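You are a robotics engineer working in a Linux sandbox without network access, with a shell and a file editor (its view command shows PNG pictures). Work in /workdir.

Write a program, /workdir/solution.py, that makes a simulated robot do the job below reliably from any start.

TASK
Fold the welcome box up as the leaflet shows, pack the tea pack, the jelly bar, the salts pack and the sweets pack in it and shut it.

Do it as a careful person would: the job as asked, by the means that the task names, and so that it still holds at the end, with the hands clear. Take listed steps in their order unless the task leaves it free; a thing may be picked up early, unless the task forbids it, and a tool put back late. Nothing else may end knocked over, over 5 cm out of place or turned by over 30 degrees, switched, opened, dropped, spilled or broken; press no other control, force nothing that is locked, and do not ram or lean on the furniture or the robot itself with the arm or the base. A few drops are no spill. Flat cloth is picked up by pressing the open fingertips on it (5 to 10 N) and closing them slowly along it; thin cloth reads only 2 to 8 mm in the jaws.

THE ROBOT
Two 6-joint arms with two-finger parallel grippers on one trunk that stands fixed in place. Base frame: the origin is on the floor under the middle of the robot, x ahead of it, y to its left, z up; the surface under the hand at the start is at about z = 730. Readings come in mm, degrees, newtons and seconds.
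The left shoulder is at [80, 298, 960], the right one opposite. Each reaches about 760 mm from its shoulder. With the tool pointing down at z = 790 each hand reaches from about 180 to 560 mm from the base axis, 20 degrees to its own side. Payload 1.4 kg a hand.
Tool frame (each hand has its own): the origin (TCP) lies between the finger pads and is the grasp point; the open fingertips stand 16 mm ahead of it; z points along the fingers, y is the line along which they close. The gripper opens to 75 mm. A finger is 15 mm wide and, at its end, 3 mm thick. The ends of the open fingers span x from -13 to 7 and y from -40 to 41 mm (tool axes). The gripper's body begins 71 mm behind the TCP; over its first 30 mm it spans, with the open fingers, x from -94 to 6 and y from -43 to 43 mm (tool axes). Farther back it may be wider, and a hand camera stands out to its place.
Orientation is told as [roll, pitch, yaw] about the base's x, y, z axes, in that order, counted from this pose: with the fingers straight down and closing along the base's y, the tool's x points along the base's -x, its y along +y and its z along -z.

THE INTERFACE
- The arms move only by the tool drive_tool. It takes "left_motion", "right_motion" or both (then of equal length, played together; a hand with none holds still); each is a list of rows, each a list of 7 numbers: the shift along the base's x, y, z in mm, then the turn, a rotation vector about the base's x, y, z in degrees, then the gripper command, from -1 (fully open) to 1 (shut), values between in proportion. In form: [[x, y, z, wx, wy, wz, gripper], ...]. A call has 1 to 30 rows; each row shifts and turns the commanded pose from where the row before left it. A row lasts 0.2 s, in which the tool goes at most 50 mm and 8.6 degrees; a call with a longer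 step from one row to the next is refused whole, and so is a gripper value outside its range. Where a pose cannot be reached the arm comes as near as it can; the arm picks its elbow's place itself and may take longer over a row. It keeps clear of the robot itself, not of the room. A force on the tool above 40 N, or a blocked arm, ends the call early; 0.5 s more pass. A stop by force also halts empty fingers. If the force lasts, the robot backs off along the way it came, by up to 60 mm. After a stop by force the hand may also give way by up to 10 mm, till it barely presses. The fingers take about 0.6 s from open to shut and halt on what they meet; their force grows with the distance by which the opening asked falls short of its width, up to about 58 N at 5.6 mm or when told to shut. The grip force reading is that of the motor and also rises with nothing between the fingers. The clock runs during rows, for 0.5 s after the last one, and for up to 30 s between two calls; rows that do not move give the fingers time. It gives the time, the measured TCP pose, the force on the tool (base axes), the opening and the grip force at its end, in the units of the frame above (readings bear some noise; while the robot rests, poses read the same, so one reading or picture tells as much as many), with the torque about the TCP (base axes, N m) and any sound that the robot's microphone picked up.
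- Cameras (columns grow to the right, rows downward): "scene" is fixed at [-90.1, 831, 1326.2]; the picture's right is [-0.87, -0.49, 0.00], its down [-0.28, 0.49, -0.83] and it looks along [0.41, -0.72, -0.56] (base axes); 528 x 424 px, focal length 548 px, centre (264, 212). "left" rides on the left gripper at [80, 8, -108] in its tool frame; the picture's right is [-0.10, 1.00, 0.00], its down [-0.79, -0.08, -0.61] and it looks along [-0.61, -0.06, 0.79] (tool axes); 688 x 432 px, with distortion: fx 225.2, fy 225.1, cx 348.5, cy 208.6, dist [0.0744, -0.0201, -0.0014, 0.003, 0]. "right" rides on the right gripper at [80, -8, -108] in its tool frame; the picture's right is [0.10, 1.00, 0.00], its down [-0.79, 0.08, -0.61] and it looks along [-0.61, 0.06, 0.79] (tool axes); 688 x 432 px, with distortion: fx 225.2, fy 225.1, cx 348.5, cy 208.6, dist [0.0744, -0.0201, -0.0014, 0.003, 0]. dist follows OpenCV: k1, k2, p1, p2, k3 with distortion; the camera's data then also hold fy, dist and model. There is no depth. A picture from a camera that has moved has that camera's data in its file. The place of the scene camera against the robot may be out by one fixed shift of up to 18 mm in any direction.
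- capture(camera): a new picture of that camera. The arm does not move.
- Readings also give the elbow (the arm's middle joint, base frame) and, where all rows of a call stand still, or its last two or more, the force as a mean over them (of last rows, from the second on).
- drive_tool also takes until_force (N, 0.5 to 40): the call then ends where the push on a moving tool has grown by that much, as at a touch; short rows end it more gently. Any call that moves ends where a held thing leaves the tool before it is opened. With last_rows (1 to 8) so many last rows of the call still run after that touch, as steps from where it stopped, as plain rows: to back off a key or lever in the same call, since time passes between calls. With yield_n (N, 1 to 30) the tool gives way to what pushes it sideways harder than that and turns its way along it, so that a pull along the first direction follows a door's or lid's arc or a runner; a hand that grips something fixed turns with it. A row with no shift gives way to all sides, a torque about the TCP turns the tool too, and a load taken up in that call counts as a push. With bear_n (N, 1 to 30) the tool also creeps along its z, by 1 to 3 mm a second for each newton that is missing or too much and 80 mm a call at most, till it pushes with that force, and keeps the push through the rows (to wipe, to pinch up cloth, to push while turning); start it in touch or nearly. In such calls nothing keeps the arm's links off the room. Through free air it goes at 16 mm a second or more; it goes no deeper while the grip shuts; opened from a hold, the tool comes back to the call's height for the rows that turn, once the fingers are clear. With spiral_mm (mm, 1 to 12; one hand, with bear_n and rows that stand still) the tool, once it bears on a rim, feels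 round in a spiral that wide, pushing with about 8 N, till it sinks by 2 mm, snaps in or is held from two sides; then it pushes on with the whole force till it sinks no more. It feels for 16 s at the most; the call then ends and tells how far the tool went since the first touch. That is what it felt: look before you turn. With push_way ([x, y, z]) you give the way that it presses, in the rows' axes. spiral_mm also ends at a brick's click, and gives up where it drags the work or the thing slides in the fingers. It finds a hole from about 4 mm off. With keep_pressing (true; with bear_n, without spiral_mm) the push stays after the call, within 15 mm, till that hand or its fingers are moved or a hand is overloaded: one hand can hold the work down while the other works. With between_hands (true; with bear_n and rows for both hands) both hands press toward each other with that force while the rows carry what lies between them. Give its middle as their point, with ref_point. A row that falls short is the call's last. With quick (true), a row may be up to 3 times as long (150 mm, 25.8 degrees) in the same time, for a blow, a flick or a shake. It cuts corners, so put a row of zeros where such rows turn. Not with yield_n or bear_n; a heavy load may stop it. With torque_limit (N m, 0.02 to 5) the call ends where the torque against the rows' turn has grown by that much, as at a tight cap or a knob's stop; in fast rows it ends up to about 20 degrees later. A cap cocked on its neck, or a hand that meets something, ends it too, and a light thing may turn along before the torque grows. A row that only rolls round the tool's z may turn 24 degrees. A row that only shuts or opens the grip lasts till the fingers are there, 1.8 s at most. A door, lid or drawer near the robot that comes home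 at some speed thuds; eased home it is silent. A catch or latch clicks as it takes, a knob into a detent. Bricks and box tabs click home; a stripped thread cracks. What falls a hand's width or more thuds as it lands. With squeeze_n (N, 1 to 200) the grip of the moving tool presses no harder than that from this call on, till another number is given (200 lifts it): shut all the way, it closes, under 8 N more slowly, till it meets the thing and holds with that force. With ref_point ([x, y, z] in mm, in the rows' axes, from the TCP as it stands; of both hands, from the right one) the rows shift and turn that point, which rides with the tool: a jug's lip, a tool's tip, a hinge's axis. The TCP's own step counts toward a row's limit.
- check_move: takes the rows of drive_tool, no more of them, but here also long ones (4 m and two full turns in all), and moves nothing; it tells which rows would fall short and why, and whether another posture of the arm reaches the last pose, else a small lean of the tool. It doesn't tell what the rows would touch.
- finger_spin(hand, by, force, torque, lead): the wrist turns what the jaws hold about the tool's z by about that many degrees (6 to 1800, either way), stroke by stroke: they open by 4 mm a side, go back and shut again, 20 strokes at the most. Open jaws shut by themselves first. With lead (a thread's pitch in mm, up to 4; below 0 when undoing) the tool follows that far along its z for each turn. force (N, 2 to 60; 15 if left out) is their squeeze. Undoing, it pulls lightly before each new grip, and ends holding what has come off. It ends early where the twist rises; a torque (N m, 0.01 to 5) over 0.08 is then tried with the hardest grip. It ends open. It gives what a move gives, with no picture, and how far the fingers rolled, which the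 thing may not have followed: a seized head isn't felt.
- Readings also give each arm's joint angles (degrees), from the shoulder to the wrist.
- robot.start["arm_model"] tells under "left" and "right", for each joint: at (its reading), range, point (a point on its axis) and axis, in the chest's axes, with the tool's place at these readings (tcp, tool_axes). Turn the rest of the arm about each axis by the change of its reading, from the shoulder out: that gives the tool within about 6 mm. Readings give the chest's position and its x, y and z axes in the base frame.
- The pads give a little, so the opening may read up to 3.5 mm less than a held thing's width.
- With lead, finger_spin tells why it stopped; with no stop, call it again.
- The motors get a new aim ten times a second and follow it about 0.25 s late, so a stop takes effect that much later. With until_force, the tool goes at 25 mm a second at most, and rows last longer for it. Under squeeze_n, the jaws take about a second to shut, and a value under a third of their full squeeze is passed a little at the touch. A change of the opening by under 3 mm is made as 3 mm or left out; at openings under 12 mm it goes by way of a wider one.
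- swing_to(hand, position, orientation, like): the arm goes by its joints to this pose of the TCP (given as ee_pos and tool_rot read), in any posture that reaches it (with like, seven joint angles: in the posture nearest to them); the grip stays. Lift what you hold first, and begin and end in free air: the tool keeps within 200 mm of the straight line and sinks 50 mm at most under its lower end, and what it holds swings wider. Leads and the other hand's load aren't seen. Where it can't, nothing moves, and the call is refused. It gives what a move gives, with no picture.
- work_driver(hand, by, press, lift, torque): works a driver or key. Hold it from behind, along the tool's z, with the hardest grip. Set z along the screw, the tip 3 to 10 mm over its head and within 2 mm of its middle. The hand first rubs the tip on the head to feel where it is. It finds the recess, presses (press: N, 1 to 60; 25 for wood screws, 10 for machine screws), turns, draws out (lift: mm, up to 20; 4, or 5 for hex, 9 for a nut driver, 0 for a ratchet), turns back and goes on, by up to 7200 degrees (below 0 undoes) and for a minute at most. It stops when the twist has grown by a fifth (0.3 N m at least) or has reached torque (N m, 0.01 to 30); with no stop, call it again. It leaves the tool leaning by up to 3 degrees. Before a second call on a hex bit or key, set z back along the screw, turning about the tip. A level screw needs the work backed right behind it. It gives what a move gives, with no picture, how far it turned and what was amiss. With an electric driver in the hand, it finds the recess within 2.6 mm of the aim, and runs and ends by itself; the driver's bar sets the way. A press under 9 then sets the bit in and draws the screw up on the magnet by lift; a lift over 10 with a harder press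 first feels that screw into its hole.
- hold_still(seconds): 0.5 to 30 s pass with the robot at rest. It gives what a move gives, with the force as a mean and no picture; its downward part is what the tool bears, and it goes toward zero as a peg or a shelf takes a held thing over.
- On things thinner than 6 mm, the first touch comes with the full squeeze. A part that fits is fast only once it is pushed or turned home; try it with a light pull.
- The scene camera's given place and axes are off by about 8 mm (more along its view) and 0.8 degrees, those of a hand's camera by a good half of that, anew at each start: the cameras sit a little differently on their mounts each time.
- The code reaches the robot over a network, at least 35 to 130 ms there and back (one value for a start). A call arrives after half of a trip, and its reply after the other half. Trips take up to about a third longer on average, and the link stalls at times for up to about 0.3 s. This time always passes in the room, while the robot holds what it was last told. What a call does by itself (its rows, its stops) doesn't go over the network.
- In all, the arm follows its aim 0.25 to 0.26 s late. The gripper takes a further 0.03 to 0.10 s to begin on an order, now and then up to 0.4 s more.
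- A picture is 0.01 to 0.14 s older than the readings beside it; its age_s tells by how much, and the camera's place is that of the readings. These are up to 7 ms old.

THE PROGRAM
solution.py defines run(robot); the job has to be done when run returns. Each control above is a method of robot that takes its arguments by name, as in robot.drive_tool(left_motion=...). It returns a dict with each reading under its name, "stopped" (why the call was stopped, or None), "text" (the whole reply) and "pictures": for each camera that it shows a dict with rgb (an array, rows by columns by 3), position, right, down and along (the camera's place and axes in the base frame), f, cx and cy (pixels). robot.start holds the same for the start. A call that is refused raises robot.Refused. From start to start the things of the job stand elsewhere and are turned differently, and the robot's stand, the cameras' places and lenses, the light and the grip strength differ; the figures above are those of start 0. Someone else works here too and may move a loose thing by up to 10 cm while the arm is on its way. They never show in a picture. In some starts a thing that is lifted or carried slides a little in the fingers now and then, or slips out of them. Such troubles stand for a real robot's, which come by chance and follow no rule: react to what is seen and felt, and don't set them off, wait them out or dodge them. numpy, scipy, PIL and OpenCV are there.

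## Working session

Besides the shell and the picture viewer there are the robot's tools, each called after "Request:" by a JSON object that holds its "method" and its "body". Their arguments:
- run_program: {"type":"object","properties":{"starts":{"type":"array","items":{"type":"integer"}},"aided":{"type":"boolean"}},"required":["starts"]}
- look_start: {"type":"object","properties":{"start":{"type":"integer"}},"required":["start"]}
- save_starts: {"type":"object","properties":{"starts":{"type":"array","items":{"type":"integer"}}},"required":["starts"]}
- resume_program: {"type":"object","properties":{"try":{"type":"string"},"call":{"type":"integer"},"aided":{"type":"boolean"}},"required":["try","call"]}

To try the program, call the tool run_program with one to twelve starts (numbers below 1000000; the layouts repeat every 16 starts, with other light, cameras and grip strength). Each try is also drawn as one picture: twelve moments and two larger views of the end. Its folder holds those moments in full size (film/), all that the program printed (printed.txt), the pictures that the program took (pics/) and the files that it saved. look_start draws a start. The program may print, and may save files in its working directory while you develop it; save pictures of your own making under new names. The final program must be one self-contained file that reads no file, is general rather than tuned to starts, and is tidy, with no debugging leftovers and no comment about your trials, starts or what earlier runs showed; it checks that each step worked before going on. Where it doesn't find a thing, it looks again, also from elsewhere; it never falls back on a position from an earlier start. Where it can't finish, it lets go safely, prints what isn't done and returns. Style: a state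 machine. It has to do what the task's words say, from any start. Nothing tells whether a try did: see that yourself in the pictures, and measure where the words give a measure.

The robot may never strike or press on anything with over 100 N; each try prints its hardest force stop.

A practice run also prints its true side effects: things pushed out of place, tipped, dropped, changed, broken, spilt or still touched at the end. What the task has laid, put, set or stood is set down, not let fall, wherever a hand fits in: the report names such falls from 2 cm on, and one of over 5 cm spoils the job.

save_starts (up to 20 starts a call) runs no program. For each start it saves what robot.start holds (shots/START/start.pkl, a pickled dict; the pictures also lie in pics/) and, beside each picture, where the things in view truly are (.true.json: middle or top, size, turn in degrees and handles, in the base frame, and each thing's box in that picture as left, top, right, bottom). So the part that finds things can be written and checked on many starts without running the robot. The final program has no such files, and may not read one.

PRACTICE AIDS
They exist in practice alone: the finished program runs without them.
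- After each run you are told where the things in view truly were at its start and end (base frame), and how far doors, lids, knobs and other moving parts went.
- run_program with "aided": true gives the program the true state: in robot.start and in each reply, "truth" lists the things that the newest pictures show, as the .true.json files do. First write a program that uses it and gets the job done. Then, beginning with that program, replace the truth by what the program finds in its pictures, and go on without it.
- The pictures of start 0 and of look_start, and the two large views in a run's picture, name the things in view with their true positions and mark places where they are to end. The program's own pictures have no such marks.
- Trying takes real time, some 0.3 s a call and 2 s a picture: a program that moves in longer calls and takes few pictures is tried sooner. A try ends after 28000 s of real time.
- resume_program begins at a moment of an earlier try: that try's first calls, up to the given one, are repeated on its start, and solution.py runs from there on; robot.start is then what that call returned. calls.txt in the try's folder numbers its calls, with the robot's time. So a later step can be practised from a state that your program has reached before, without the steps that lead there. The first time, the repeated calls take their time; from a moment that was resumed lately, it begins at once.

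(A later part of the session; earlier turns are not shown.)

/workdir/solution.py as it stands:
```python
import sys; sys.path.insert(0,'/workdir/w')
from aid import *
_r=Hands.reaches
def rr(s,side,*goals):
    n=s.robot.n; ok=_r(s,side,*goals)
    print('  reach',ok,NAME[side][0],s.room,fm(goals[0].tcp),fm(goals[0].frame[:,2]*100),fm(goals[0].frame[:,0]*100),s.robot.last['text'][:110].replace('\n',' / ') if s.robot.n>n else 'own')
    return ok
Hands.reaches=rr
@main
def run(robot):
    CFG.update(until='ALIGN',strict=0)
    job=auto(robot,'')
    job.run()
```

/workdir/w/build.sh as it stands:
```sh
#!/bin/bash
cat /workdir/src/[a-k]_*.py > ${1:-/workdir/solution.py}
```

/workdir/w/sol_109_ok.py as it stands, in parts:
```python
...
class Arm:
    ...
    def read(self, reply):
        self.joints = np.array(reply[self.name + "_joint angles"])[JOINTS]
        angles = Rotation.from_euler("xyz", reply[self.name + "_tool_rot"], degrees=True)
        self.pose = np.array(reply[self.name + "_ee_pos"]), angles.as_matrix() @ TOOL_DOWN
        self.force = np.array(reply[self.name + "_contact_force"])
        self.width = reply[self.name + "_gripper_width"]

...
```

Request:
{"method": "run_program", "body": {"starts": [155,139,123,149,133,117], "aided": true}}

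```text
start 155: the program ran to its end; ended at 38 s after 29 calls; force stops 0; side effects: none; picture: runs/111_start155/film.png
truly, at the start (base frame, mm): welcome box middle [307.0, 12.0, 731.0], turned -52.0 degrees; tea pack middle [409.0, 315.0, 738.0], turned 85.0 degrees; welcome box inside top [310.0, 15.0, 732.0], turned -52.0 degrees; jelly bar middle [214.0, 287.0, 738.0], turned 91.0 degrees; salts pack middle [597.0, -240.0, 738.0], turned -79.0 degrees; sweets pack middle [209.0, -246.0, 738.0], turned -14.0 degrees; welcome box right front ear middle [314.0, -130.0, 731.0], turned to -0.0 degrees (shut 90.0, open 0.0); welcome box right outer wall middle [383.0, -84.0, 731.0], turned to -0.0 degrees (shut 90.0, open 0.0); welcome box right wall top middle [402.0, -108.0, 731.0], turned to 0.0 degrees (shut 90.0, open 0.0); welcome box front wall middle [241.0, -40.0, 731.0], turned to 0.0 degrees (shut 90.0, open 0.0); welcome box right inner wall middle [421.0, -132.0, 731.0], turned to 0.0 degrees (shut 90.0, open 0.0); welcome box left back ear middle [301.0, 154.0, 731.0], turned to 0.0 degrees (shut 90.0, open 0.0); welcome box right back ear middle [444.0, -27.0, 731.0], turned to 0.0 degrees (shut 90.0, open 0.0); welcome box left outer wall middle [232.0, 108.0, 731.0], turned to -0.0 degrees (shut 90.0, open 0.0); welcome box left wall top middle [213.0, 132.0, 731.0], turned to 0.0 degrees (shut 90.0, open 0.0); welcome box left lid wing middle [375.0, 201.0, 731.0], turned to 0.0 degrees (shut 90.0, open 0.0)
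truly, at the end (base frame, mm): welcome box middle [307.0, 12.0, 731.0], turned -52.0 degrees; tea pack middle [409.0, 315.0, 738.0], turned 85.0 degrees; welcome box inside top [310.0, 15.0, 732.0], turned -52.0 degrees; jelly bar middle [313.0, 309.0, 738.0], turned 91.0 degrees; salts pack middle [597.0, -240.0, 738.0], turned -79.0 degrees; sweets pack middle [352.0, -337.0, 738.0], turned -1.0 degrees; welcome box left lid wing middle [375.0, 201.0, 731.0], turned to 0.0 degrees (shut 90.0, open 0.0); welcome box left back ear middle [301.0, 154.0, 731.0], turned to 0.0 degrees (shut 90.0, open 0.0); welcome box left inner wall middle [194.0, 156.0, 731.0], turned to 0.0 degrees (shut 90.0, open 0.0); welcome box left wall top middle [213.0, 132.0, 731.0], turned to 0.0 degrees (shut 90.0, open 0.0); welcome box right front ear middle [314.0, -130.0, 731.0], turned to -0.0 degrees (shut 90.0, open 0.0); welcome box right inner wall middle [421.0, -132.0, 731.0], turned to 0.0 degrees (shut 90.0, open 0.0); welcome box left outer wall middle [232.0, 108.0, 731.0], turned to -0.0 degrees (shut 90.0, open 0.0); welcome box right wall top middle [402.0, -108.0, 731.0], turned to 0.0 degrees (shut 90.0, open 0.0); welcome box lid middle [439.0, 116.0, 731.0], turned to -0.0 degrees (shut 90.0, open 0.0); welcome box tuck flap middle [502.0, 166.0, 731.0], turned to -0.0 degrees (shut 90.0, open 0.0)
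truly, parts that move: welcome box right front ear turns from 90 (shut) to 0 (open) degrees: -0 at the start, -0 to -0 on the way, -0 at the end; welcome box right outer wall turns from 90 (shut) to 0 (open) degrees: -0 at the start, -0 to -0 on the way, -0 at the end; welcome box right wall top turns from 90 (shut) to 0 (open) degrees: 0 at the start, 0 to 0 on the way, 0 at the end; welcome box front wall turns from 90 (shut) to 0 (open) degrees: 0 at the start, 0 to 0 on the way, 0 at the end; welcome box right inner wall turns from 90 (shut) to 0 (open) degrees: 0 at the start, 0 to 0 on the way, 0 at the end; welcome box left back ear turns from 90 (shut) to 0 (open) degrees: 0 at the start, 0 to 0 on the way, 0 at the end; welcome box right back ear turns from 90 (shut) to 0 (open) degrees: 0 at the start, 0 to 0 on the way, 0 at the end; welcome box left outer wall turns from 90 (shut) to 0 (open) degrees: -0 at the start, -0 to -0 on the way, -0 at the end

start 139: the program ran to its end; ended at 46 s after 33 calls; force stops 0; side effects: none; picture: runs/111_start139/film.png
truly, at the start (base frame, mm): welcome box middle [307.0, 12.0, 731.0], turned -52.0 degrees; tea pack middle [409.0, 315.0, 738.0], turned 85.0 degrees; welcome box inside top [310.0, 15.0, 732.0], turned -52.0 degrees; jelly bar middle [214.0, 287.0, 738.0], turned 91.0 degrees; salts pack middle [597.0, -240.0, 738.0], turned -79.0 degrees; sweets pack middle [209.0, -246.0, 738.0], turned -14.0 degrees; welcome box left lid wing middle [375.0, 201.0, 731.0], turned to 0.0 degrees (shut 90.0, open 0.0); welcome box right front ear middle [314.0, -130.0, 731.0], turned to -0.0 degrees (shut 90.0, open 0.0); welcome box right wall top middle [402.0, -108.0, 731.0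], turned to 0.0 degrees (shut 90.0, open 0.0); welcome box left back ear middle [301.0, 154.0, 731.0], turned to 0.0 degrees (shut 90.0, open 0.0); welcome box right inner wall middle [421.0, -132.0, 731.0], turned to 0.0 degrees (shut 90.0, open 0.0); welcome box right outer wall middle [383.0, -84.0, 731.0], turned to -0.0 degrees (shut 90.0, open 0.0); welcome box lid middle [439.0, 116.0, 731.0], turned to -0.0 degrees (shut 90.0, open 0.0); welcome box back wall middle [374.0, 65.0, 731.0], turned to -0.0 degrees (shut 90.0, open 0.0); welcome box tuck flap middle [502.0, 166.0, 731.0], turned to -0.0 degrees (shut 90.0, open 0.0); welcome box left outer wall middle [232.0, 108.0, 731.0], turned to -0.0 degrees (shut 90.0, open 0.0)
truly, at the end (base frame, mm): welcome box middle [307.0, 12.0, 731.0], turned -52.0 degrees; tea pack middle [409.0, 315.0, 738.0], turned 85.0 degrees; welcome box inside top [310.0, 15.0, 732.0], turned -52.0 degrees; jelly bar middle [310.0, 315.0, 738.0], turned 91.0 degrees; salts pack middle [597.0, -240.0, 738.0], turned -79.0 degrees; sweets pack middle [291.0, -290.0, 738.0], turned -14.0 degrees; welcome box right front ear middle [314.0, -130.0, 731.0], turned to -0.0 degrees (shut 90.0, open 0.0); welcome box right inner wall middle [421.0, -132.0, 731.0], turned to 0.0 degrees (shut 90.0, open 0.0); welcome box right wall top middle [402.0, -108.0, 731.0], turned to 0.0 degrees (shut 90.0, open 0.0); welcome box right outer wall middle [383.0, -84.0, 731.0], turned to -0.0 degrees (shut 90.0, open 0.0); welcome box front wall middle [241.0, -40.0, 731.0], turned to 0.0 degrees (shut 90.0, open 0.0); welcome box left lid wing middle [375.0, 201.0, 731.0], turned to 0.0 degrees (shut 90.0, open 0.0); welcome box left back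 ear middle [301.0, 154.0, 731.0], turned to 0.0 degrees (shut 90.0, open 0.0); welcome box left inner wall middle [194.0, 156.0, 731.0], turned to 0.0 degrees (shut 90.0, open 0.0); welcome box left wall top middle [213.0, 132.0, 731.0], turned to 0.0 degrees (shut 90.0, open 0.0); welcome box right back ear middle [444.0, -27.0, 731.0], turned to 0.0 degrees (shut 90.0, open 0.0)
truly, parts that move: welcome box left lid wing turns from 90 (shut) to 0 (open) degrees: 0 at the start, 0 to 0 on the way, 0 at the end; welcome box right front ear turns from 90 (shut) to 0 (open) degrees: -0 at the start, -0 to -0 on the way, -0 at the end; welcome box right wall top turns from 90 (shut) to 0 (open) degrees: 0 at the start, 0 to 0 on the way, 0 at the end; welcome box left back ear turns from 90 (shut) to 0 (open) degrees: 0 at the start, 0 to 0 on the way, 0 at the end; welcome box right inner wall turns from 90 (shut) to 0 (open) degrees: 0 at the start, 0 to 0 on the way, 0 at the end; welcome box right outer wall turns from 90 (shut) to 0 (open) degrees: -0 at the start, -0 to -0 on the way, -0 at the end; welcome box lid turns from 90 (shut) to 0 (open) degrees: -0 at the start, -0 to -0 on the way, -0 at the end; welcome box back wall turns from 90 (shut) to 0 (open) degrees: -0 at the start, -0 to -0 on the way, -0 at the end

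start 123: the program ran to its end; ended at 40 s after 29 calls; force stops 0; side effects: none; picture: runs/111_start123/film.png
truly, at the start (base frame, mm): welcome box middle [307.0, 12.0, 731.0], turned -52.0 degrees; tea pack middle [409.0, 315.0, 738.0], turned 85.0 degrees; welcome box inside top [310.0, 15.0, 732.0], turned -52.0 degrees; jelly bar middle [214.0, 287.0, 738.0], turned 91.0 degrees; salts pack middle [597.0, -240.0, 738.0], turned -79.0 degrees; sweets pack middle [209.0, -246.0, 738.0], turned -14.0 degrees; welcome box left back ear middle [301.0, 154.0, 731.0], turned to 0.0 degrees (shut 90.0, open 0.0); welcome box right front ear middle [314.0, -130.0, 731.0], turned to -0.0 degrees (shut 90.0, open 0.0); welcome box left outer wall middle [232.0, 108.0, 731.0], turned to -0.0 degrees (shut 90.0, open 0.0); welcome box left wall top middle [213.0, 132.0, 731.0], turned to 0.0 degrees (shut 90.0, open 0.0); welcome box left lid wing middle [375.0, 201.0, 731.0], turned to 0.0 degrees (shut 90.0, open 0.0); welcome box right outer wall middle [383.0, -84.0, 731.0], turned to -0.0 degrees (shut 90.0, open 0.0); welcome box right wall top middle [402.0, -108.0, 731.0], turned to 0.0 degrees (shut 90.0, open 0.0); welcome box left inner wall middle [194.0, 156.0, 731.0], turned to 0.0 degrees (shut 90.0, open 0.0); welcome box front wall middle [241.0, -40.0, 731.0], turned to 0.0 degrees (shut 90.0, open 0.0); welcome box right inner wall middle [421.0, -132.0, 731.0], turned to 0.0 degrees (shut 90.0, open 0.0)
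truly, at the end (base frame, mm): welcome box middle [307.0, 12.0, 731.0], turned -52.0 degrees; tea pack middle [409.0, 315.0, 738.0], turned 85.0 degrees; welcome box inside top [310.0, 15.0, 732.0], turned -52.0 degrees; jelly bar middle [310.0, 308.0, 738.0], turned 85.0 degrees; salts pack middle [597.0, -240.0, 738.0], turned -79.0 degrees; sweets pack middle [354.0, -337.0, 738.0], turned -2.0 degrees; welcome box left lid wing middle [375.0, 201.0, 731.0], turned to 0.0 degrees (shut 90.0, open 0.0); welcome box left back ear middle [301.0, 154.0, 731.0], turned to 0.0 degrees (shut 90.0, open 0.0); welcome box left inner wall middle [194.0, 156.0, 731.0], turned to 0.0 degrees (shut 90.0, open 0.0); welcome box left wall top middle [213.0, 132.0, 731.0], turned to 0.0 degrees (shut 90.0, open 0.0); welcome box right front ear middle [314.0, -130.0, 731.0], turned to -0.0 degrees (shut 90.0, open 0.0); welcome box right inner wall middle [421.0, -132.0, 731.0], turned to 0.0 degrees (shut 90.0, open 0.0); welcome box left outer wall middle [232.0, 108.0, 731.0], turned to -0.0 degrees (shut 90.0, open 0.0); welcome box right wall top middle [402.0, -108.0, 731.0], turned to 0.0 degrees (shut 90.0, open 0.0); welcome box lid middle [439.0, 116.0, 731.0], turned to -0.0 degrees (shut 90.0, open 0.0); welcome box tuck flap middle [502.0, 166.0, 731.0], turned to -0.0 degrees (shut 90.0, open 0.0)
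truly, parts that move: welcome box left back ear turns from 90 (shut) to 0 (open) degrees: 0 at the start, 0 to 0 on the way, 0 at the end; welcome box right front ear turns from 90 (shut) to 0 (open) degrees: -0 at the start, -0 to -0 on the way, -0 at the end; welcome box left outer wall turns from 90 (shut) to 0 (open) degrees: -0 at the start, -0 to -0 on the way, -0 at the end; welcome box left wall top turns from 90 (shut) to 0 (open) degrees: 0 at the start, 0 to 0 on the way, 0 at the end; welcome box left lid wing turns from 90 (shut) to 0 (open) degrees: 0 at the start, 0 to 0 on the way, 0 at the end; welcome box right outer wall turns from 90 (shut) to 0 (open) degrees: -0 at the start, -0 to -0 on the way, -0 at the end; welcome box right wall top turns from 90 (shut) to 0 (open) degrees: 0 at the start, 0 to 0 on the way, 0 at the end; welcome box left inner wall turns from 90 (shut) to 0 (open) degrees: 0 at the start, 0 to 0 on the way, 0 at the end

start 149: the program ran to its end; ended at 51 s after 34 calls; force stops 0; side effects: none; picture: runs/111_start149/film.png
truly, at the start (base frame, mm): welcome box middle [357.0, 130.0, 731.0], turned -112.0 degrees; tea pack middle [432.0, 424.0, 738.0], turned 29.0 degrees; welcome box inside top [361.0, 128.0, 732.0], turned -112.0 degrees; jelly bar middle [218.0, 331.0, 738.0], turned -163.0 degrees; salts pack middle [207.0, -199.0, 738.0], turned 61.0 degrees; sweets pack middle [580.0, -103.0, 738.0], turned 108.0 degrees; welcome box left front ear middle [324.0, 268.0, 731.0], turned to -0.0 degrees (shut 90.0, open 0.0); welcome box left outer wall middle [403.0, 243.0, 731.0], turned to -0.0 degrees (shut 90.0, open 0.0); welcome box left wall top middle [415.0, 272.0, 731.0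], turned to 0.0 degrees (shut 90.0, open 0.0); welcome box left inner wall middle [426.0, 300.0, 731.0], turned to 0.0 degrees (shut 90.0, open 0.0); welcome box right wall top middle [300.0, -12.0, 731.0], turned to 0.0 degrees (shut 90.0, open 0.0); welcome box right inner wall middle [288.0, -40.0, 731.0], turned to 0.0 degrees (shut 90.0, open 0.0); welcome box right outer wall middle [311.0, 17.0, 731.0], turned to -0.0 degrees (shut 90.0, open 0.0); welcome box right front ear middle [237.0, 54.0, 731.0], turned to -0.0 degrees (shut 90.0, open 0.0); welcome box left back ear middle [478.0, 206.0, 731.0], turned to 0.0 degrees (shut 90.0, open 0.0); welcome box front wall middle [279.0, 162.0, 731.0], turned to 0.0 degrees (shut 90.0, open 0.0)
truly, at the end (base frame, mm): welcome box middle [357.0, 130.0, 731.0], turned -112.0 degrees; tea pack middle [432.0, 424.0, 738.0], turned 29.0 degrees; welcome box inside top [361.0, 128.0, 732.0], turned -112.0 degrees; jelly bar middle [218.0, 331.0, 738.0], turned -163.0 degrees; salts pack middle [371.0, -323.0, 738.0], turned 1.0 degrees; sweets pack middle [490.0, -324.0, 738.0], turned 92.0 degrees; welcome box left front ear middle [324.0, 268.0, 731.0], turned to -0.0 degrees (shut 90.0, open 0.0); welcome box left wall top middle [415.0, 272.0, 731.0], turned to 0.0 degrees (shut 90.0, open 0.0); welcome box left inner wall middle [426.0, 300.0, 731.0], turned to 0.0 degrees (shut 90.0, open 0.0); welcome box left outer wall middle [403.0, 243.0, 731.0], turned to -0.0 degrees (shut 90.0, open 0.0); welcome box front wall middle [279.0, 162.0, 731.0], turned to 0.0 degrees (shut 90.0, open 0.0); welcome box right lid wing middle [475.0, -32.0, 731.0], turned to 0.0 degrees (shut 90.0, open 0.0); welcome box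 right back ear middle [391.0, -8.0, 731.0], turned to 0.0 degrees (shut 90.0, open 0.0); welcome box left back ear middle [478.0, 206.0, 731.0], turned to 0.0 degrees (shut 90.0, open 0.0); welcome box right inner wall middle [288.0, -40.0, 731.0], turned to 0.0 degrees (shut 90.0, open 0.0); welcome box right front ear middle [237.0, 54.0, 731.0], turned to -0.0 degrees (shut 90.0, open 0.0)
truly, parts that move: welcome box left front ear turns from 90 (shut) to 0 (open) degrees: -0 at the start, -0 to -0 on the way, -0 at the end; welcome box left outer wall turns from 90 (shut) to 0 (open) degrees: -0 at the start, -0 to -0 on the way, -0 at the end; welcome box left wall top turns from 90 (shut) to 0 (open) degrees: 0 at the start, 0 to 0 on the way, 0 at the end; welcome box left inner wall turns from 90 (shut) to 0 (open) degrees: 0 at the start, 0 to 0 on the way, 0 at the end; welcome box right wall top turns from 90 (shut) to 0 (open) degrees: 0 at the start, 0 to 0 on the way, 0 at the end; welcome box right inner wall turns from 90 (shut) to 0 (open) degrees: 0 at the start, 0 to 0 on the way, 0 at the end; welcome box right outer wall turns from 90 (shut) to 0 (open) degrees: -0 at the start, -0 to -0 on the way, -0 at the end; welcome box right front ear turns from 90 (shut) to 0 (open) degrees: -0 at the start, -0 to -0 on the way, -0 at the end

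start 133: the program ran to its end; ended at 49 s after 34 calls; force stops 0; side effects: none; picture: runs/111_start133/film.png
truly, at the start (base frame, mm): welcome box middle [357.0, 130.0, 731.0], turned -112.0 degrees; tea pack middle [432.0, 424.0, 738.0], turned 29.0 degrees; welcome box inside top [361.0, 128.0, 732.0], turned -112.0 degrees; jelly bar middle [218.0, 331.0, 738.0], turned -163.0 degrees; salts pack middle [207.0, -199.0, 738.0], turned 61.0 degrees; sweets pack middle [580.0, -103.0, 738.0], turned 108.0 degrees; welcome box right inner wall middle [288.0, -40.0, 731.0], turned to 0.0 degrees (shut 90.0, open 0.0); welcome box right wall top middle [300.0, -12.0, 731.0], turned to 0.0 degrees (shut 90.0, open 0.0); welcome box right outer wall middle [311.0, 17.0, 731.0], turned to -0.0 degrees (shut 90.0, open 0.0); welcome box right front ear middle [237.0, 54.0, 731.0], turned to -0.0 degrees (shut 90.0, open 0.0); welcome box left inner wall middle [426.0, 300.0, 731.0], turned to 0.0 degrees (shut 90.0, open 0.0); welcome box left wall top middle [415.0, 272.0, 731.0], turned to 0.0 degrees (shut 90.0, open 0.0); welcome box right back ear middle [391.0, -8.0, 731.0], turned to 0.0 degrees (shut 90.0, open 0.0); welcome box left front ear middle [324.0, 268.0, 731.0], turned to -0.0 degrees (shut 90.0, open 0.0); welcome box left outer wall middle [403.0, 243.0, 731.0], turned to -0.0 degrees (shut 90.0, open 0.0); welcome box front wall middle [279.0, 162.0, 731.0], turned to 0.0 degrees (shut 90.0, open 0.0)
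truly, at the end (base frame, mm): welcome box middle [357.0, 130.0, 731.0], turned -112.0 degrees; tea pack middle [432.0, 424.0, 738.0], turned 29.0 degrees; welcome box inside top [361.0, 128.0, 732.0], turned -112.0 degrees; jelly bar middle [218.0, 331.0, 738.0], turned -163.0 degrees; salts pack middle [366.0, -321.0, 738.0], turned 1.0 degrees; sweets pack middle [489.0, -322.0, 738.0], turned 91.0 degrees; welcome box left front ear middle [324.0, 268.0, 731.0], turned to -0.0 degrees (shut 90.0, open 0.0); welcome box left wall top middle [415.0, 272.0, 731.0], turned to 0.0 degrees (shut 90.0, open 0.0); welcome box left inner wall middle [426.0, 300.0, 731.0], turned to 0.0 degrees (shut 90.0, open 0.0); welcome box left outer wall middle [403.0, 243.0, 731.0], turned to -0.0 degrees (shut 90.0, open 0.0); welcome box front wall middle [279.0, 162.0, 731.0], turned to 0.0 degrees (shut 90.0, open 0.0); welcome box right lid wing middle [475.0, -32.0, 731.0], turned to 0.0 degrees (shut 90.0, open 0.0); welcome box left back ear middle [478.0, 206.0, 731.0], turned to 0.0 degrees (shut 90.0, open 0.0); welcome box right back ear middle [391.0, -8.0, 731.0], turned to 0.0 degrees (shut 90.0, open 0.0); welcome box right inner wall middle [288.0, -40.0, 731.0], turned to 0.0 degrees (shut 90.0, open 0.0); welcome box right wall top middle [300.0, -12.0, 731.0], turned to 0.0 degrees (shut 90.0, open 0.0)
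truly, parts that move: welcome box right inner wall turns from 90 (shut) to 0 (open) degrees: 0 at the start, 0 to 0 on the way, 0 at the end; welcome box right wall top turns from 90 (shut) to 0 (open) degrees: 0 at the start, 0 to 0 on the way, 0 at the end; welcome box right outer wall turns from 90 (shut) to 0 (open) degrees: -0 at the start, -0 to -0 on the way, -0 at the end; welcome box right front ear turns from 90 (shut) to 0 (open) degrees: -0 at the start, -0 to -0 on the way, -0 at the end; welcome box left inner wall turns from 90 (shut) to 0 (open) degrees: 0 at the start, 0 to 0 on the way, 0 at the end; welcome box left wall top turns from 90 (shut) to 0 (open) degrees: 0 at the start, 0 to 0 on the way, 0 at the end; welcome box right back ear turns from 90 (shut) to 0 (open) degrees: 0 at the start, 0 to 0 on the way, 0 at the end; welcome box left front ear turns from 90 (shut) to 0 (open) degrees: -0 at the start, -0 to -0 on the way, -0 at the end

start 117: the program ran to its end; ended at 47 s after 34 calls; force stops 0; side effects: none; picture: runs/111_start117/film.png
truly, at the start (base frame, mm): welcome box middle [357.0, 130.0, 731.0], turned -112.0 degrees; tea pack middle [432.0, 424.0, 738.0], turned 29.0 degrees; welcome box inside top [361.0, 128.0, 732.0], turned -112.0 degrees; jelly bar middle [218.0, 331.0, 738.0], turned -163.0 degrees; salts pack middle [207.0, -199.0, 738.0], turned 61.0 degrees; sweets pack middle [580.0, -103.0, 738.0], turned 108.0 degrees; welcome box right inner wall middle [288.0, -40.0, 731.0], turned to 0.0 degrees (shut 90.0, open 0.0); welcome box right wall top middle [300.0, -12.0, 731.0], turned to 0.0 degrees (shut 90.0, open 0.0); welcome box right outer wall middle [311.0, 17.0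, 731.0], turned to -0.0 degrees (shut 90.0, open 0.0); welcome box right front ear middle [237.0, 54.0, 731.0], turned to -0.0 degrees (shut 90.0, open 0.0); welcome box right back ear middle [391.0, -8.0, 731.0], turned to 0.0 degrees (shut 90.0, open 0.0); welcome box left front ear middle [324.0, 268.0, 731.0], turned to -0.0 degrees (shut 90.0, open 0.0); welcome box front wall middle [279.0, 162.0, 731.0], turned to 0.0 degrees (shut 90.0, open 0.0); welcome box left outer wall middle [403.0, 243.0, 731.0], turned to -0.0 degrees (shut 90.0, open 0.0); welcome box left wall top middle [415.0, 272.0, 731.0], turned to 0.0 degrees (shut 90.0, open 0.0); welcome box right lid wing middle [475.0, -32.0, 731.0], turned to 0.0 degrees (shut 90.0, open 0.0)
truly, at the end (base frame, mm): welcome box middle [357.0, 130.0, 731.0], turned -112.0 degrees; tea pack middle [432.0, 424.0, 738.0], turned 29.0 degrees; welcome box inside top [361.0, 128.0, 732.0], turned -112.0 degrees; jelly bar middle [218.0, 331.0, 738.0], turned -163.0 degrees; salts pack middle [368.0, -325.0, 738.0], turned 1.0 degrees; sweets pack middle [487.0, -325.0, 738.0], turned 91.0 degrees; welcome box left front ear middle [324.0, 268.0, 731.0], turned to -0.0 degrees (shut 90.0, open 0.0); welcome box left wall top middle [415.0, 272.0, 731.0], turned to 0.0 degrees (shut 90.0, open 0.0); welcome box left inner wall middle [426.0, 300.0, 731.0], turned to 0.0 degrees (shut 90.0, open 0.0); welcome box left outer wall middle [403.0, 243.0, 731.0], turned to -0.0 degrees (shut 90.0, open 0.0); welcome box front wall middle [279.0, 162.0, 731.0], turned to 0.0 degrees (shut 90.0, open 0.0); welcome box right lid wing middle [475.0, -32.0, 731.0], turned to 0.0 degrees (shut 90.0, open 0.0); welcome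 box left back ear middle [478.0, 206.0, 731.0], turned to 0.0 degrees (shut 90.0, open 0.0); welcome box right back ear middle [391.0, -8.0, 731.0], turned to 0.0 degrees (shut 90.0, open 0.0); welcome box right inner wall middle [288.0, -40.0, 731.0], turned to 0.0 degrees (shut 90.0, open 0.0); welcome box back wall middle [436.0, 98.0, 731.0], turned to -0.0 degrees (shut 90.0, open 0.0)
truly, parts that move: welcome box right inner wall turns from 90 (shut) to 0 (open) degrees: 0 at the start, 0 to 0 on the way, 0 at the end; welcome box right wall top turns from 90 (shut) to 0 (open) degrees: 0 at the start, 0 to 0 on the way, 0 at the end; welcome box right outer wall turns from 90 (shut) to 0 (open) degrees: -0 at the start, -0 to -0 on the way, -0 at the end; welcome box right front ear turns from 90 (shut) to 0 (open) degrees: -0 at the start, -0 to -0 on the way, -0 at the end; welcome box right back ear turns from 90 (shut) to 0 (open) degrees: 0 at the start, 0 to 0 on the way, 0 at the end; welcome box left front ear turns from 90 (shut) to 0 (open) degrees: -0 at the start, -0 to -0 on the way, -0 at the end; welcome box front wall turns from 90 (shut) to 0 (open) degrees: 0 at the start, 0 to 0 on the way, 0 at the end; welcome box left outer wall turns from 90 (shut) to 0 (open) degrees: -0 at the start, -0 to -0 on the way, -0 at the end
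```

```bash
cd /workdir && grep -hE "^!!|While|EXC|Gave|reach False" runs/111_*/out.txt | cut -c1-170 | sort | uniq -c | head -30; bash w/build.sh && cp -r src src_112 && cp solution.py w/sol_112.py && python3 -c "import ast;ast.parse(open('/workdir/solution.py').read());print('ok')"; awk 'length>120' solution.py | wc -l
```

```text
      1   reach False r 10 (285 -287 817) (57 -13 -81) (-79 17 -59) own
      1   reach False r 10 (287 -287 818) (41 -9 -91) (-89 19 -42) own
      1   reach False r 10 (289 -288 819) (20 -4 -98) (-96 21 -21) own
      1   reach False r 10 (301 -289 818) (41 -9 -91) (-89 19 -42) own
      1   reach False r 10 (578 -104 816) (21 -68 -71) (-21 68 -71) own
      1   reach False r 10 (579 -105 817) (17 -56 -81) (-24 77 -59) own
      1   reach False r 10 (579 -106 816) (21 -67 -71) (-21 67 -71) own
      1   reach False r 10 (579 -107 818) (12 -40 -91) (-26 87 -42) own
      1   reach False r 10 (579 -108 817) (18 -56 -81) (-24 77 -59) own
      1   reach False r 10 (580 -109 816) (20 -68 -71) (-20 68 -71) own
      1   reach False r 10 (580 -109 818) (13 -40 -91) (-27 86 -42) own
      1   reach False r 10 (580 -109 819) (6 -20 -98) (-28 94 -21) own
      1   reach False r 10 (580 -110 817) (17 -56 -81) (-23 77 -59) own
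      1   reach False r 10 (580 -111 819) (6 -20 -98) (-29 93 -21) own
      1   reach False r 10 (581 -111 820) (0 0 -100) (-29 96 0) own
      1   reach False r 10 (581 -112 818) (12 -40 -91) (-26 87 -42) own
      1   reach False r 10 (581 -113 820) (0 0 -100) (29 -96 0) own
      1   reach False r 10 (581 -114 820) (0 0 -100) (-30 95 0) own
      1   reach False r 10 (582 -114 819) (6 -20 -98) (-28 94 -21) own
      1   reach False r 10 (582 -115 819) (-6 20 -98) (28 -94 -21) own
      1   reach False r 10 (582 -115 820) (0 0 -100) (30 -95 0) own
      1   reach False r 10 (582 -116 820) (0 0 -100) (-29 96 0) own
      1   reach False r 10 (582 -118 819) (-6 20 -98) (29 -93 -21) own
      1   reach False r 10 (583 -117 818) (-12 40 -91) (26 -87 -42) own
      1   reach False r 10 (583 -118 820) (0 0 -100) (29 -96 0) own
      1   reach False r 10 (583 -119 817) (-17 56 -81) (24 -77 -59) own
      1   reach False r 10 (583 -120 816) (-21 68 -71) (21 -68 -71) own
      1   reach False r 10 (583 -120 818) (-13 40 -91) (27 -86 -42) own
      1   reach False r 10 (584 -120 819) (-6 20 -98) (28 -94 -21) own
      1   reach False r 10 (584 -121 817) (-18 56 -81) (24 -77 -59) own
ok
0
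```

```bash
cd /workdir && grep -cE "^!!|While|EXC|Gave" runs/111_*/out.txt; cmp solution.py w/sol_112.py && echo final-in-place
```

```text
runs/111_start117/out.txt:0
runs/111_start123/out.txt:0
runs/111_start133/out.txt:0
runs/111_start139/out.txt:1
runs/111_start149/out.txt:0
runs/111_start155/out.txt:0
final-in-place
```

Request:
{"method": "run_program", "body": {"starts": [160,161,162,163,165,167,168,169,171,172,173,175]}}

```text
start 160: the program ran to its end; ended at 881 s after 575 calls; force stops 0; side effects: none; picture: runs/112_start160/film.png
truly, at the start (base frame, mm): welcome box middle [411.0, 125.0, 731.0], turned -92.0 degrees; tea pack middle [513.0, 364.0, 738.0], turned 137.0 degrees; welcome box inside top [415.0, 125.0, 732.0], turned -92.0 degrees; jelly bar middle [364.0, 502.0, 738.0], turned -44.0 degrees; salts pack middle [617.0, -112.0, 738.0], turned -129.0 degrees; sweets pack middle [275.0, -58.0, 738.0], turned 57.0 degrees; welcome box left front ear middle [333.0, 244.0, 731.0], turned to -0.0 degrees (shut 90.0, open 0.0); welcome box left inner wall middle [419.0, 308.0, 731.0], turned to 0.0 degrees (shut 90.0, open 0.0); welcome box left wall top middle [417.0, 277.0, 731.0], turned to 0.0 degrees (shut 90.0, open 0.0); welcome box left outer wall middle [416.0, 247.0, 731.0], turned to -0.0 degrees (shut 90.0, open 0.0); welcome box front wall middle [327.0, 128.0, 731.0], turned to 0.0 degrees (shut 90.0, open 0.0); welcome box left back ear middle [499.0, 237.0, 731.0], turned to 0.0 degrees (shut 90.0, open 0.0); welcome box back wall middle [496.0, 121.0, 731.0], turned to -0.0 degrees (shut 90.0, open 0.0); welcome box left lid wing middle [585.0, 224.0, 731.0], turned to 0.0 degrees (shut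 90.0, open 0.0); welcome box right front ear middle [323.0, 13.0, 731.0], turned to -0.0 degrees (shut 90.0, open 0.0); welcome box right outer wall middle [406.0, 3.0, 731.0], turned to 0.0 degrees (shut 90.0, open 0.0)
truly, at the end (base frame, mm): welcome box left wall top middle [387.0, 89.0, 788.0], turned to 87.3 degrees (shut 90.0, open 0.0); welcome box left outer wall middle [388.0, 91.0, 760.0], turned to 89.5 degrees (shut 90.0, open 0.0); welcome box right outer wall middle [371.0, -95.0, 760.0], turned to 89.5 degrees (shut 90.0, open 0.0); welcome box right wall top middle [371.0, -93.0, 788.0], turned to 84.7 degrees (shut 90.0, open 0.0); welcome box left inner wall middle [387.0, 86.0, 760.0], turned to 92.4 degrees (shut 90.0, open 0.0); welcome box right inner wall middle [371.0, -90.0, 760.0], turned to 94.6 degrees (shut 90.0, open 0.0); welcome box left lid wing middle [386.0, 81.0, 765.0], turned to 93.8 degrees (shut 90.0, open 0.0); welcome box right lid wing middle [370.0, -85.0, 765.0], turned to 94.3 degrees (shut 90.0, open 0.0); welcome box tuck flap middle [325.0, 3.0, 758.0], turned to 88.7 degrees (shut 90.0, open 0.0); welcome box front wall middle [323.0, 3.0, 759.0], turned to 89.1 degrees (shut 90.0, open 0.0); welcome box lid middle [379.0, -2.0, 786.0], turned to 90.9 degrees (shut 90.0, open 0.0); welcome box leaflet middle [796.0, 111.0, 863.0], turned -82.0 degrees
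truly, parts that move: welcome box left front ear turns from 90 (shut) to 0 (open) degrees: -0 at the start, -9.9 to 149 on the way, 89.5 at the end; welcome box left inner wall turns from 90 (shut) to 0 (open) degrees: 0 at the start, 0 to 105.4 on the way, 92.4 at the end; welcome box left wall top turns from 90 (shut) to 0 (open) degrees: 0 at the start, -0.2 to 101.3 on the way, 87.3 at the end; welcome box left outer wall turns from 90 (shut) to 0 (open) degrees: -0 at the start, -0 to 90.5 on the way, 89.5 at the end; welcome box front wall turns from 90 (shut) to 0 (open) degrees: 0 at the start, 0 to 142.8 on the way, 89.1 at the end; welcome box left back ear turns from 90 (shut) to 0 (open) degrees: 0 at the start, -5.2 to 138.7 on the way, 89.5 at the end; welcome box back wall turns from 90 (shut) to 0 (open) degrees: -0 at the start, -0 to 142 on the way, 91.3 at the end; welcome box left lid wing turns from 90 (shut) to 0 (open) degrees: 0 at the start, -1.2 to 166.4 on the way, 93.8 at the end

start 161: the program ran to its end; ended at 1032 s after 681 calls; force stops 0; side effects: none; picture: runs/112_start161/film.png
truly, at the start (base frame, mm): welcome box middle [313.0, 71.0, 731.0], turned -112.0 degrees; tea pack middle [283.0, 348.0, 738.0], turned 120.0 degrees; welcome box inside top [317.0, 70.0, 732.0], turned -112.0 degrees; jelly bar middle [399.0, 442.0, 738.0], turned -157.0 degrees; salts pack middle [315.0, -234.0, 738.0], turned -178.0 degrees; sweets pack middle [516.0, -223.0, 738.0], turned 165.0 degrees; welcome box left wall top middle [369.0, 213.0, 731.0], turned to 0.0 degrees (shut 90.0, open 0.0); welcome box left inner wall middle [380.0, 241.0, 731.0], turned to 0.0 degrees (shut 90.0, open 0.0); welcome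 box left outer wall middle [358.0, 185.0, 731.0], turned to -0.0 degrees (shut 90.0, open 0.0); welcome box right wall top middle [257.0, -71.0, 731.0], turned to 0.0 degrees (shut 90.0, open 0.0); welcome box right outer wall middle [269.0, -42.0, 731.0], turned to -0.0 degrees (shut 90.0, open 0.0); welcome box right inner wall middle [246.0, -99.0, 731.0], turned to 0.0 degrees (shut 90.0, open 0.0); welcome box left front ear middle [278.0, 209.0, 731.0], turned to -0.0 degrees (shut 90.0, open 0.0); welcome box right back ear middle [348.0, -67.0, 731.0], turned to 0.0 degrees (shut 90.0, open 0.0); welcome box left back ear middle [433.0, 148.0, 731.0], turned to 0.0 degrees (shut 90.0, open 0.0); welcome box right front ear middle [194.0, -6.0, 731.0], turned to -0.0 degrees (shut 90.0, open 0.0)
truly, at the end (base frame, mm): welcome box middle [376.0, 10.0, 731.0], turned -85.0 degrees; welcome box left outer wall middle [368.0, 103.0, 760.0], turned to 89.5 degrees (shut 90.0, open 0.0); welcome box left wall top middle [368.0, 101.0, 788.0], turned to 87.2 degrees (shut 90.0, open 0.0); welcome box right outer wall middle [383.0, -83.0, 760.0], turned to 89.5 degrees (shut 90.0, open 0.0); welcome box right wall top middle [383.0, -81.0, 788.0], turned to 85.2 degrees (shut 90.0, open 0.0); welcome box left inner wall middle [369.0, 98.0, 760.0], turned to 92.1 degrees (shut 90.0, open 0.0); welcome box right inner wall middle [383.0, -78.0, 760.0], turned to 94.1 degrees (shut 90.0, open 0.0); welcome box right lid wing middle [381.0, -73.0, 765.0], turned to 94.3 degrees (shut 90.0, open 0.0); welcome box tuck flap middle [322.0, 6.0, 758.0], turned to 88.6 degrees (shut 90.0, open 0.0); welcome box front wall middle [319.0, 6.0, 759.0], turned to 89.3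 degrees (shut 90.0, open 0.0); welcome box lid middle [376.0, 10.0, 786.0], turned to 91.0 degrees (shut 90.0, open 0.0); welcome box back wall middle [431.0, 14.0, 760.0], turned to 91.1 degrees (shut 90.0, open 0.0); welcome box leaflet middle [699.0, 199.0, 863.0], turned -71.0 degrees
truly, parts that move: welcome box left wall top turns from 90 (shut) to 0 (open) degrees: 0 at the start, -0.2 to 103 on the way, 87.2 at the end; welcome box left inner wall turns from 90 (shut) to 0 (open) degrees: 0 at the start, 0 to 109.9 on the way, 92.1 at the end; welcome box left outer wall turns from 90 (shut) to 0 (open) degrees: -0 at the start, -0.1 to 90.5 on the way, 89.5 at the end; welcome box right wall top turns from 90 (shut) to 0 (open) degrees: 0 at the start, -0.9 to 87.9 on the way, 85.2 at the end; welcome box right outer wall turns from 90 (shut) to 0 (open) degrees: -0 at the start, -3.1 to 90.7 on the way, 89.5 at the end; welcome box right inner wall turns from 90 (shut) to 0 (open) degrees: 0 at the start, -0.8 to 113.9 on the way, 94.1 at the end; welcome box left front ear turns from 90 (shut) to 0 (open) degrees: -0 at the start, -1 to 152.4 on the way, 89.5 at the end; welcome box right back ear turns from 90 (shut) to 0 (open) degrees: 0 at the start, -6.3 to 145.5 on the way, 89.5 at the end

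start 162: the program ran to its end; ended at 882 s after 567 calls; force stops 1, the hardest at 40 N; side effects: none; picture: runs/112_start162/film.png
truly, at the start (base frame, mm): welcome box middle [398.0, 131.0, 731.0], turned -99.0 degrees; tea pack middle [239.0, 445.0, 738.0], turned 133.0 degrees; welcome box inside top [402.0, 131.0, 732.0], turned -99.0 degrees; jelly bar middle [400.0, 489.0, 738.0], turned 78.0 degrees; salts pack middle [558.0, -172.0, 738.0], turned 18.0 degrees; sweets pack middle [467.0, -122.0, 738.0], turned -171.0 degrees; welcome box left front ear middle [334.0, 258.0, 731.0], turned to -0.0 degrees (shut 90.0, open 0.0); welcome box front wall middle [315.0, 144.0, 731.0], turned to 0.0 degrees (shut 90.0, open 0.0); welcome box left outer wall middle [417.0, 252.0, 731.0], turned to -0.0 degrees (shut 90.0, open 0.0); welcome box left wall top middle [421.0, 282.0, 731.0], turned to 0.0 degrees (shut 90.0, open 0.0); welcome box left inner wall middle [426.0, 312.0, 731.0], turned to 0.0 degrees (shut 90.0, open 0.0); welcome box left back ear middle [498.0, 233.0, 731.0], turned to 0.0 degrees (shut 90.0, open 0.0); welcome box back wall middle [482.0, 118.0, 731.0], turned to -0.0 degrees (shut 90.0, open 0.0); welcome box right front ear middle [299.0, 30.0, 731.0], turned to -0.0 degrees (shut 90.0, open 0.0); welcome box right outer wall middle [380.0, 11.0, 731.0], turned to -0.0 degrees (shut 90.0, open 0.0); welcome box right wall top middle [375.0, -20.0, 731.0], turned to 0.0 degrees (shut 90.0, open 0.0)
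truly, at the end (base frame, mm): welcome box left outer wall middle [361.0, 94.0, 760.0], turned to 89.5 degrees (shut 90.0, open 0.0); welcome box left wall top middle [361.0, 92.0, 788.0], turned to 88.1 degrees (shut 90.0, open 0.0); welcome box right outer wall middle [366.0, -93.0, 760.0], turned to 89.5 degrees (shut 90.0, open 0.0); welcome box right wall top middle [366.0, -91.0, 788.0], turned to 88.9 degrees (shut 90.0, open 0.0); welcome box left inner wall middle [361.0, 89.0, 760.0], turned to 91.4 degrees (shut 90.0, open 0.0); welcome box right inner wall middle [366.0, -88.0, 760.0], turned to 90.5 degrees (shut 90.0, open 0.0); welcome box right lid wing middle [365.0, -83.0, 765.0], turned to 94.7 degrees (shut 90.0, open 0.0); welcome box front wall middle [307.0, -1.0, 759.0], turned to 89.2 degrees (shut 90.0, open 0.0); welcome box lid middle [363.0, 0.0, 786.0], turned to 90.9 degrees (shut 90.0, open 0.0); welcome box leaflet middle [775.0, 226.0, 863.0], turned -90.0 degrees
truly, parts that move: welcome box left front ear turns from 90 (shut) to 0 (open) degrees: -0 at the start, -1.3 to 150.3 on the way, 89.5 at the end; welcome box front wall turns from 90 (shut) to 0 (open) degrees: 0 at the start, 0 to 142.7 on the way, 89.2 at the end; welcome box left outer wall turns from 90 (shut) to 0 (open) degrees: -0 at the start, -0.2 to 90.5 on the way, 89.5 at the end; welcome box left wall top turns from 90 (shut) to 0 (open) degrees: 0 at the start, -0.3 to 101 on the way, 88.1 at the end; welcome box left inner wall turns from 90 (shut) to 0 (open) degrees: 0 at the start, 0 to 104.9 on the way, 91.4 at the end; welcome box left back ear turns from 90 (shut) to 0 (open) degrees: 0 at the start, -6.1 to 143.5 on the way, 89.5 at the end; welcome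 box back wall turns from 90 (shut) to 0 (open) degrees: -0 at the start, -0 to 142 on the way, 91.2 at the end; welcome box right front ear turns from 90 (shut) to 0 (open) degrees: -0 at the start, -5 to 145 on the way, 89.5 at the end
While folding up the front wall: stopped in row 3 (left hand): the force on the tool passed its limit at 40 N (the readings are from after the stop); the commanded pose is now the measured one

start 163: the program ran to its end; ended at 857 s after 534 calls; force stops 0; side effects: none; picture: runs/112_start163/film.png
truly, at the start (base frame, mm): welcome box middle [357.0, 155.0, 731.0], turned -121.0 degrees; tea pack middle [338.0, 512.0, 738.0], turned 96.0 degrees; welcome box inside top [360.0, 153.0, 732.0], turned -121.0 degrees; jelly bar middle [487.0, 358.0, 740.0], turned -106.0 degrees; salts pack middle [529.0, -125.0, 738.0], turned -167.0 degrees; sweets pack middle [302.0, -233.0, 738.0], turned 163.0 degrees; welcome box right inner wall middle [263.0, -2.0, 731.0], turned to 0.0 degrees (shut 90.0, open 0.0); welcome box left front ear middle [345.0, 297.0, 731.0], turned to -0.0 degrees (shut 90.0, open 0.0); welcome box right wall top middle [278.0, 24.0, 731.0], turned to 0.0 degrees (shut 90.0, open 0.0); welcome box right outer wall middle [294.0, 50.0, 731.0], turned to -0.0 degrees (shut 90.0, open 0.0); welcome box left wall top middle [435.0, 286.0, 731.0], turned to -0.0 degrees (shut 90.0, open 0.0); welcome box left outer wall middle [419.0, 260.0, 731.0], turned to -0.0 degrees (shut 90.0, open 0.0); welcome box right back ear middle [369.0, 13.0, 731.0], turned to 0.0 degrees (shut 90.0, open 0.0); welcome box left inner wall middle [451.0, 312.0, 731.0], turned to -0.0 degrees (shut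 90.0, open 0.0); welcome box right front ear middle [226.0, 98.0, 731.0], turned to -0.0 degrees (shut 90.0, open 0.0); welcome box front wall middle [284.0, 198.0, 731.0], turned to 0.0 degrees (shut 90.0, open 0.0)
truly, at the end (base frame, mm): welcome box left outer wall middle [390.0, 95.0, 760.0], turned to 89.5 degrees (shut 90.0, open 0.0); welcome box right outer wall middle [369.0, -91.0, 760.0], turned to 89.5 degrees (shut 90.0, open 0.0); welcome box left wall top middle [390.0, 93.0, 788.0], turned to 87.9 degrees (shut 90.0, open 0.0); welcome box right wall top middle [370.0, -88.0, 788.0], turned to 88.2 degrees (shut 90.0, open 0.0); welcome box left inner wall middle [389.0, 90.0, 760.0], turned to 91.8 degrees (shut 90.0, open 0.0); welcome box right inner wall middle [370.0, -86.0, 760.0], turned to 91.5 degrees (shut 90.0, open 0.0); welcome box right lid wing middle [370.0, -80.0, 765.0], turned to 94.6 degrees (shut 90.0, open 0.0); welcome box front wall middle [324.0, 8.0, 759.0], turned to 89.2 degrees (shut 90.0, open 0.0); welcome box lid middle [380.0, 2.0, 786.0], turned to 90.9 degrees (shut 90.0, open 0.0); welcome box leaflet middle [765.0, 71.0, 863.0], turned -81.0 degrees
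truly, parts that move: welcome box right inner wall turns from 90 (shut) to 0 (open) degrees: 0 at the start, -0.2 to 104.5 on the way, 91.5 at the end; welcome box left front ear turns from 90 (shut) to 0 (open) degrees: -0 at the start, -1.1 to 149.2 on the way, 89.5 at the end; welcome box right wall top turns from 90 (shut) to 0 (open) degrees: 0 at the start, -0.4 to 101 on the way, 88.2 at the end; welcome box right outer wall turns from 90 (shut) to 0 (open) degrees: -0 at the start, -0.7 to 90.5 on the way, 89.5 at the end; welcome box left wall top turns from 90 (shut) to 0 (open) degrees: -0 at the start, -0.3 to 101.3 on the way, 87.9 at the end; welcome box left outer wall turns from 90 (shut) to 0 (open) degrees: -0 at the start, -0 to 90.5 on the way, 89.5 at the end; welcome box right back ear turns from 90 (shut) to 0 (open) degrees: 0 at the start, -3.9 to 144.3 on the way, 89.5 at the end; welcome box left inner wall turns from 90 (shut) to 0 (open) degrees: -0 at the start, -0 to 109.4 on the way, 91.8 at the end

start 165: the program ran to its end; ended at 1000 s after 641 calls; force stops 1, the hardest at 40 N; side effects: none; picture: runs/112_start165/film.png
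truly, at the start (base frame, mm): welcome box middle [357.0, 130.0, 731.0], turned -112.0 degrees; tea pack middle [432.0, 424.0, 738.0], turned 29.0 degrees; welcome box inside top [361.0, 128.0, 732.0], turned -112.0 degrees; jelly bar middle [218.0, 331.0, 738.0], turned -163.0 degrees; salts pack middle [207.0, -199.0, 738.0], turned 61.0 degrees; sweets pack middle [580.0, -103.0, 738.0], turned 108.0 degrees; welcome box right inner wall middle [288.0, -40.0, 731.0], turned to 0.0 degrees (shut 90.0, open 0.0); welcome box right wall top middle [300.0, -12.0, 731.0], turned to 0.0 degrees (shut 90.0, open 0.0); welcome box right outer wall middle [311.0, 17.0, 731.0], turned to -0.0 degrees (shut 90.0, open 0.0); welcome box right front ear middle [237.0, 54.0, 731.0], turned to -0.0 degrees (shut 90.0, open 0.0); welcome box right back ear middle [391.0, -8.0, 731.0], turned to 0.0 degrees (shut 90.0, open 0.0); welcome box left front ear middle [324.0, 268.0, 731.0], turned to -0.0 degrees (shut 90.0, open 0.0); welcome box front wall middle [279.0, 162.0, 731.0], turned to 0.0 degrees (shut 90.0, open 0.0); welcome box left outer wall middle [403.0, 243.0, 731.0], turned to -0.0 degrees (shut 90.0, open 0.0); welcome box left wall top middle [415.0, 272.0, 731.0], turned to 0.0 degrees (shut 90.0, open 0.0); welcome box left inner wall middle [426.0, 300.0, 731.0], turned to 0.0 degrees (shut 90.0, open 0.0)
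truly, at the end (base frame, mm): welcome box left outer wall middle [392.0, 93.0, 760.0], turned to 89.5 degrees (shut 90.0, open 0.0); welcome box right outer wall middle [385.0, -94.0, 760.0], turned to 89.5 degrees (shut 90.0, open 0.0); welcome box left wall top middle [392.0, 91.0, 788.0], turned to 88.4 degrees (shut 90.0, open 0.0); welcome box right wall top middle [385.0, -91.0, 788.0], turned to 87.7 degrees (shut 90.0, open 0.0); welcome box left inner wall middle [391.0, 88.0, 760.0], turned to 91.0 degrees (shut 90.0, open 0.0); welcome box right inner wall middle [385.0, -89.0, 760.0], turned to 91.7 degrees (shut 90.0, open 0.0); welcome box left lid wing middle [390.0, 83.0, 765.0], turned to 94.9 degrees (shut 90.0, open 0.0); welcome box front wall middle [332.0, 2.0, 759.0], turned to 89.2 degrees (shut 90.0, open 0.0); welcome box lid middle [388.0, 0.0, 786.0], turned to 91.0 degrees (shut 90.0, open 0.0); welcome box leaflet middle [767.0, 85.0, 863.0], turned -85.0 degrees
truly, parts that move: welcome box right inner wall turns from 90 (shut) to 0 (open) degrees: 0 at the start, -0.3 to 108.2 on the way, 91.7 at the end; welcome box right wall top turns from 90 (shut) to 0 (open) degrees: 0 at the start, -0.3 to 100.7 on the way, 87.7 at the end; welcome box right outer wall turns from 90 (shut) to 0 (open) degrees: -0 at the start, -1.2 to 90.5 on the way, 89.5 at the end; welcome box right front ear turns from 90 (shut) to 0 (open) degrees: -0 at the start, -4.7 to 148.1 on the way, 89.5 at the end; welcome box right back ear turns from 90 (shut) to 0 (open) degrees: 0 at the start, -4.8 to 144.4 on the way, 89.5 at the end; welcome box left front ear turns from 90 (shut) to 0 (open) degrees: -0 at the start, -9.7 to 149.7 on the way, 89.5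 at the end; welcome box front wall turns from 90 (shut) to 0 (open) degrees: 0 at the start, 0 to 142.8 on the way, 89.2 at the end; welcome box left outer wall turns from 90 (shut) to 0 (open) degrees: -0 at the start, -0 to 90.5 on the way, 89.5 at the end
While folding up the front wall: stopped in row 3 (left hand): the force on the tool passed its limit at 40 N (the readings are from after the stop); the commanded pose is now the measured one

start 167: the program ran to its end; ended at 890 s after 591 calls; force stops 0; side effects: none; picture: runs/112_start167/film.png
truly, at the start (base frame, mm): welcome box middle [503.0, 32.0, 731.0], turned 141.0 degrees; tea pack middle [462.0, 402.0, 738.0], turned 25.0 degrees; welcome box inside top [500.0, 29.0, 732.0], turned 141.0 degrees; jelly bar middle [400.0, 323.0, 738.0], turned -5.0 degrees; salts pack middle [472.0, -335.0, 738.0], turned 140.0 degrees; sweets pack middle [268.0, -239.0, 738.0], turned 69.0 degrees; welcome box right lid wing middle [314.0, -35.0, 731.0], turned to 0.0 degrees (shut 90.0, open 0.0); welcome box lid middle [398.0, -99.0, 731.0], turned to -0.0 degrees (shut 90.0, open 0.0); welcome box tuck flap middle [348.0, -162.0, 731.0], turned to -0.0 degrees (shut 90.0, open 0.0); welcome box right back ear middle [360.0, 39.0, 731.0], turned to 0.0 degrees (shut 90.0, open 0.0); welcome box back wall middle [450.0, -34.0, 731.0], turned to -0.0 degrees (shut 90.0, open 0.0); welcome box left lid wing middle [480.0, -167.0, 731.0], turned to 0.0 degrees (shut 90.0, open 0.0); welcome box right outer wall middle [407.0, 108.0, 731.0], turned to -0.0 degrees (shut 90.0, open 0.0); welcome box right wall top middle [383.0, 127.0, 731.0], turned to 0.0 degrees (shut 90.0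, open 0.0); welcome box right inner wall middle [359.0, 146.0, 731.0], turned to 0.0 degrees (shut 90.0, open 0.0); welcome box left back ear middle [541.0, -105.0, 731.0], turned to 0.0 degrees (shut 90.0, open 0.0)
truly, at the end (base frame, mm): welcome box left outer wall middle [376.0, 80.0, 760.0], turned to 89.5 degrees (shut 90.0, open 0.0); welcome box right outer wall middle [353.0, -105.0, 760.0], turned to 89.5 degrees (shut 90.0, open 0.0); welcome box left wall top middle [375.0, 78.0, 788.0], turned to 87.7 degrees (shut 90.0, open 0.0); welcome box right wall top middle [353.0, -103.0, 788.0], turned to 87.6 degrees (shut 90.0, open 0.0); welcome box left inner wall middle [375.0, 75.0, 760.0], turned to 92.0 degrees (shut 90.0, open 0.0); welcome box right inner wall middle [354.0, -100.0, 760.0], turned to 92.0 degrees (shut 90.0, open 0.0); welcome box front wall middle [308.0, -6.0, 759.0], turned to 89.3 degrees (shut 90.0, open 0.0); welcome box lid middle [364.0, -13.0, 786.0], turned to 91.0 degrees (shut 90.0, open 0.0)
truly, parts that move: welcome box right lid wing turns from 90 (shut) to 0 (open) degrees: 0 at the start, -22.5 to 167.4 on the way, 95.4 at the end; welcome box lid turns from 90 (shut) to 0 (open) degrees: -0 at the start, -2.1 to 91 on the way, 91 at the end; welcome box tuck flap turns from 90 (shut) to 0 (open) degrees: -0 at the start, -0 to 127.3 on the way, 88.6 at the end; welcome box right back ear turns from 90 (shut) to 0 (open) degrees: 0 at the start, -5.6 to 146.5 on the way, 89.5 at the end; welcome box back wall turns from 90 (shut) to 0 (open) degrees: -0 at the start, -0.1 to 142.3 on the way, 91.1 at the end; welcome box left lid wing turns from 90 (shut) to 0 (open) degrees: 0 at the start, -2.9 to 166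 on the way, 94.5 at the end; welcome box right outer wall turns from 90 (shut) to 0 (open) degrees: -0 at the start, -2.5 to 90.5 on the way, 89.5 at the end; welcome box right wall top turns from 90 (shut) to 0 (open) degrees: 0 at the start, -0.7 to 102.1 on the way, 87.6 at the end
While folding up the back wall: a pose was out of reach
While packing: a finger has come down on a pack

start 168: the program ran to its end; ended at 791 s after 504 calls; force stops 0; side effects: none; picture: runs/112_start168/film.png
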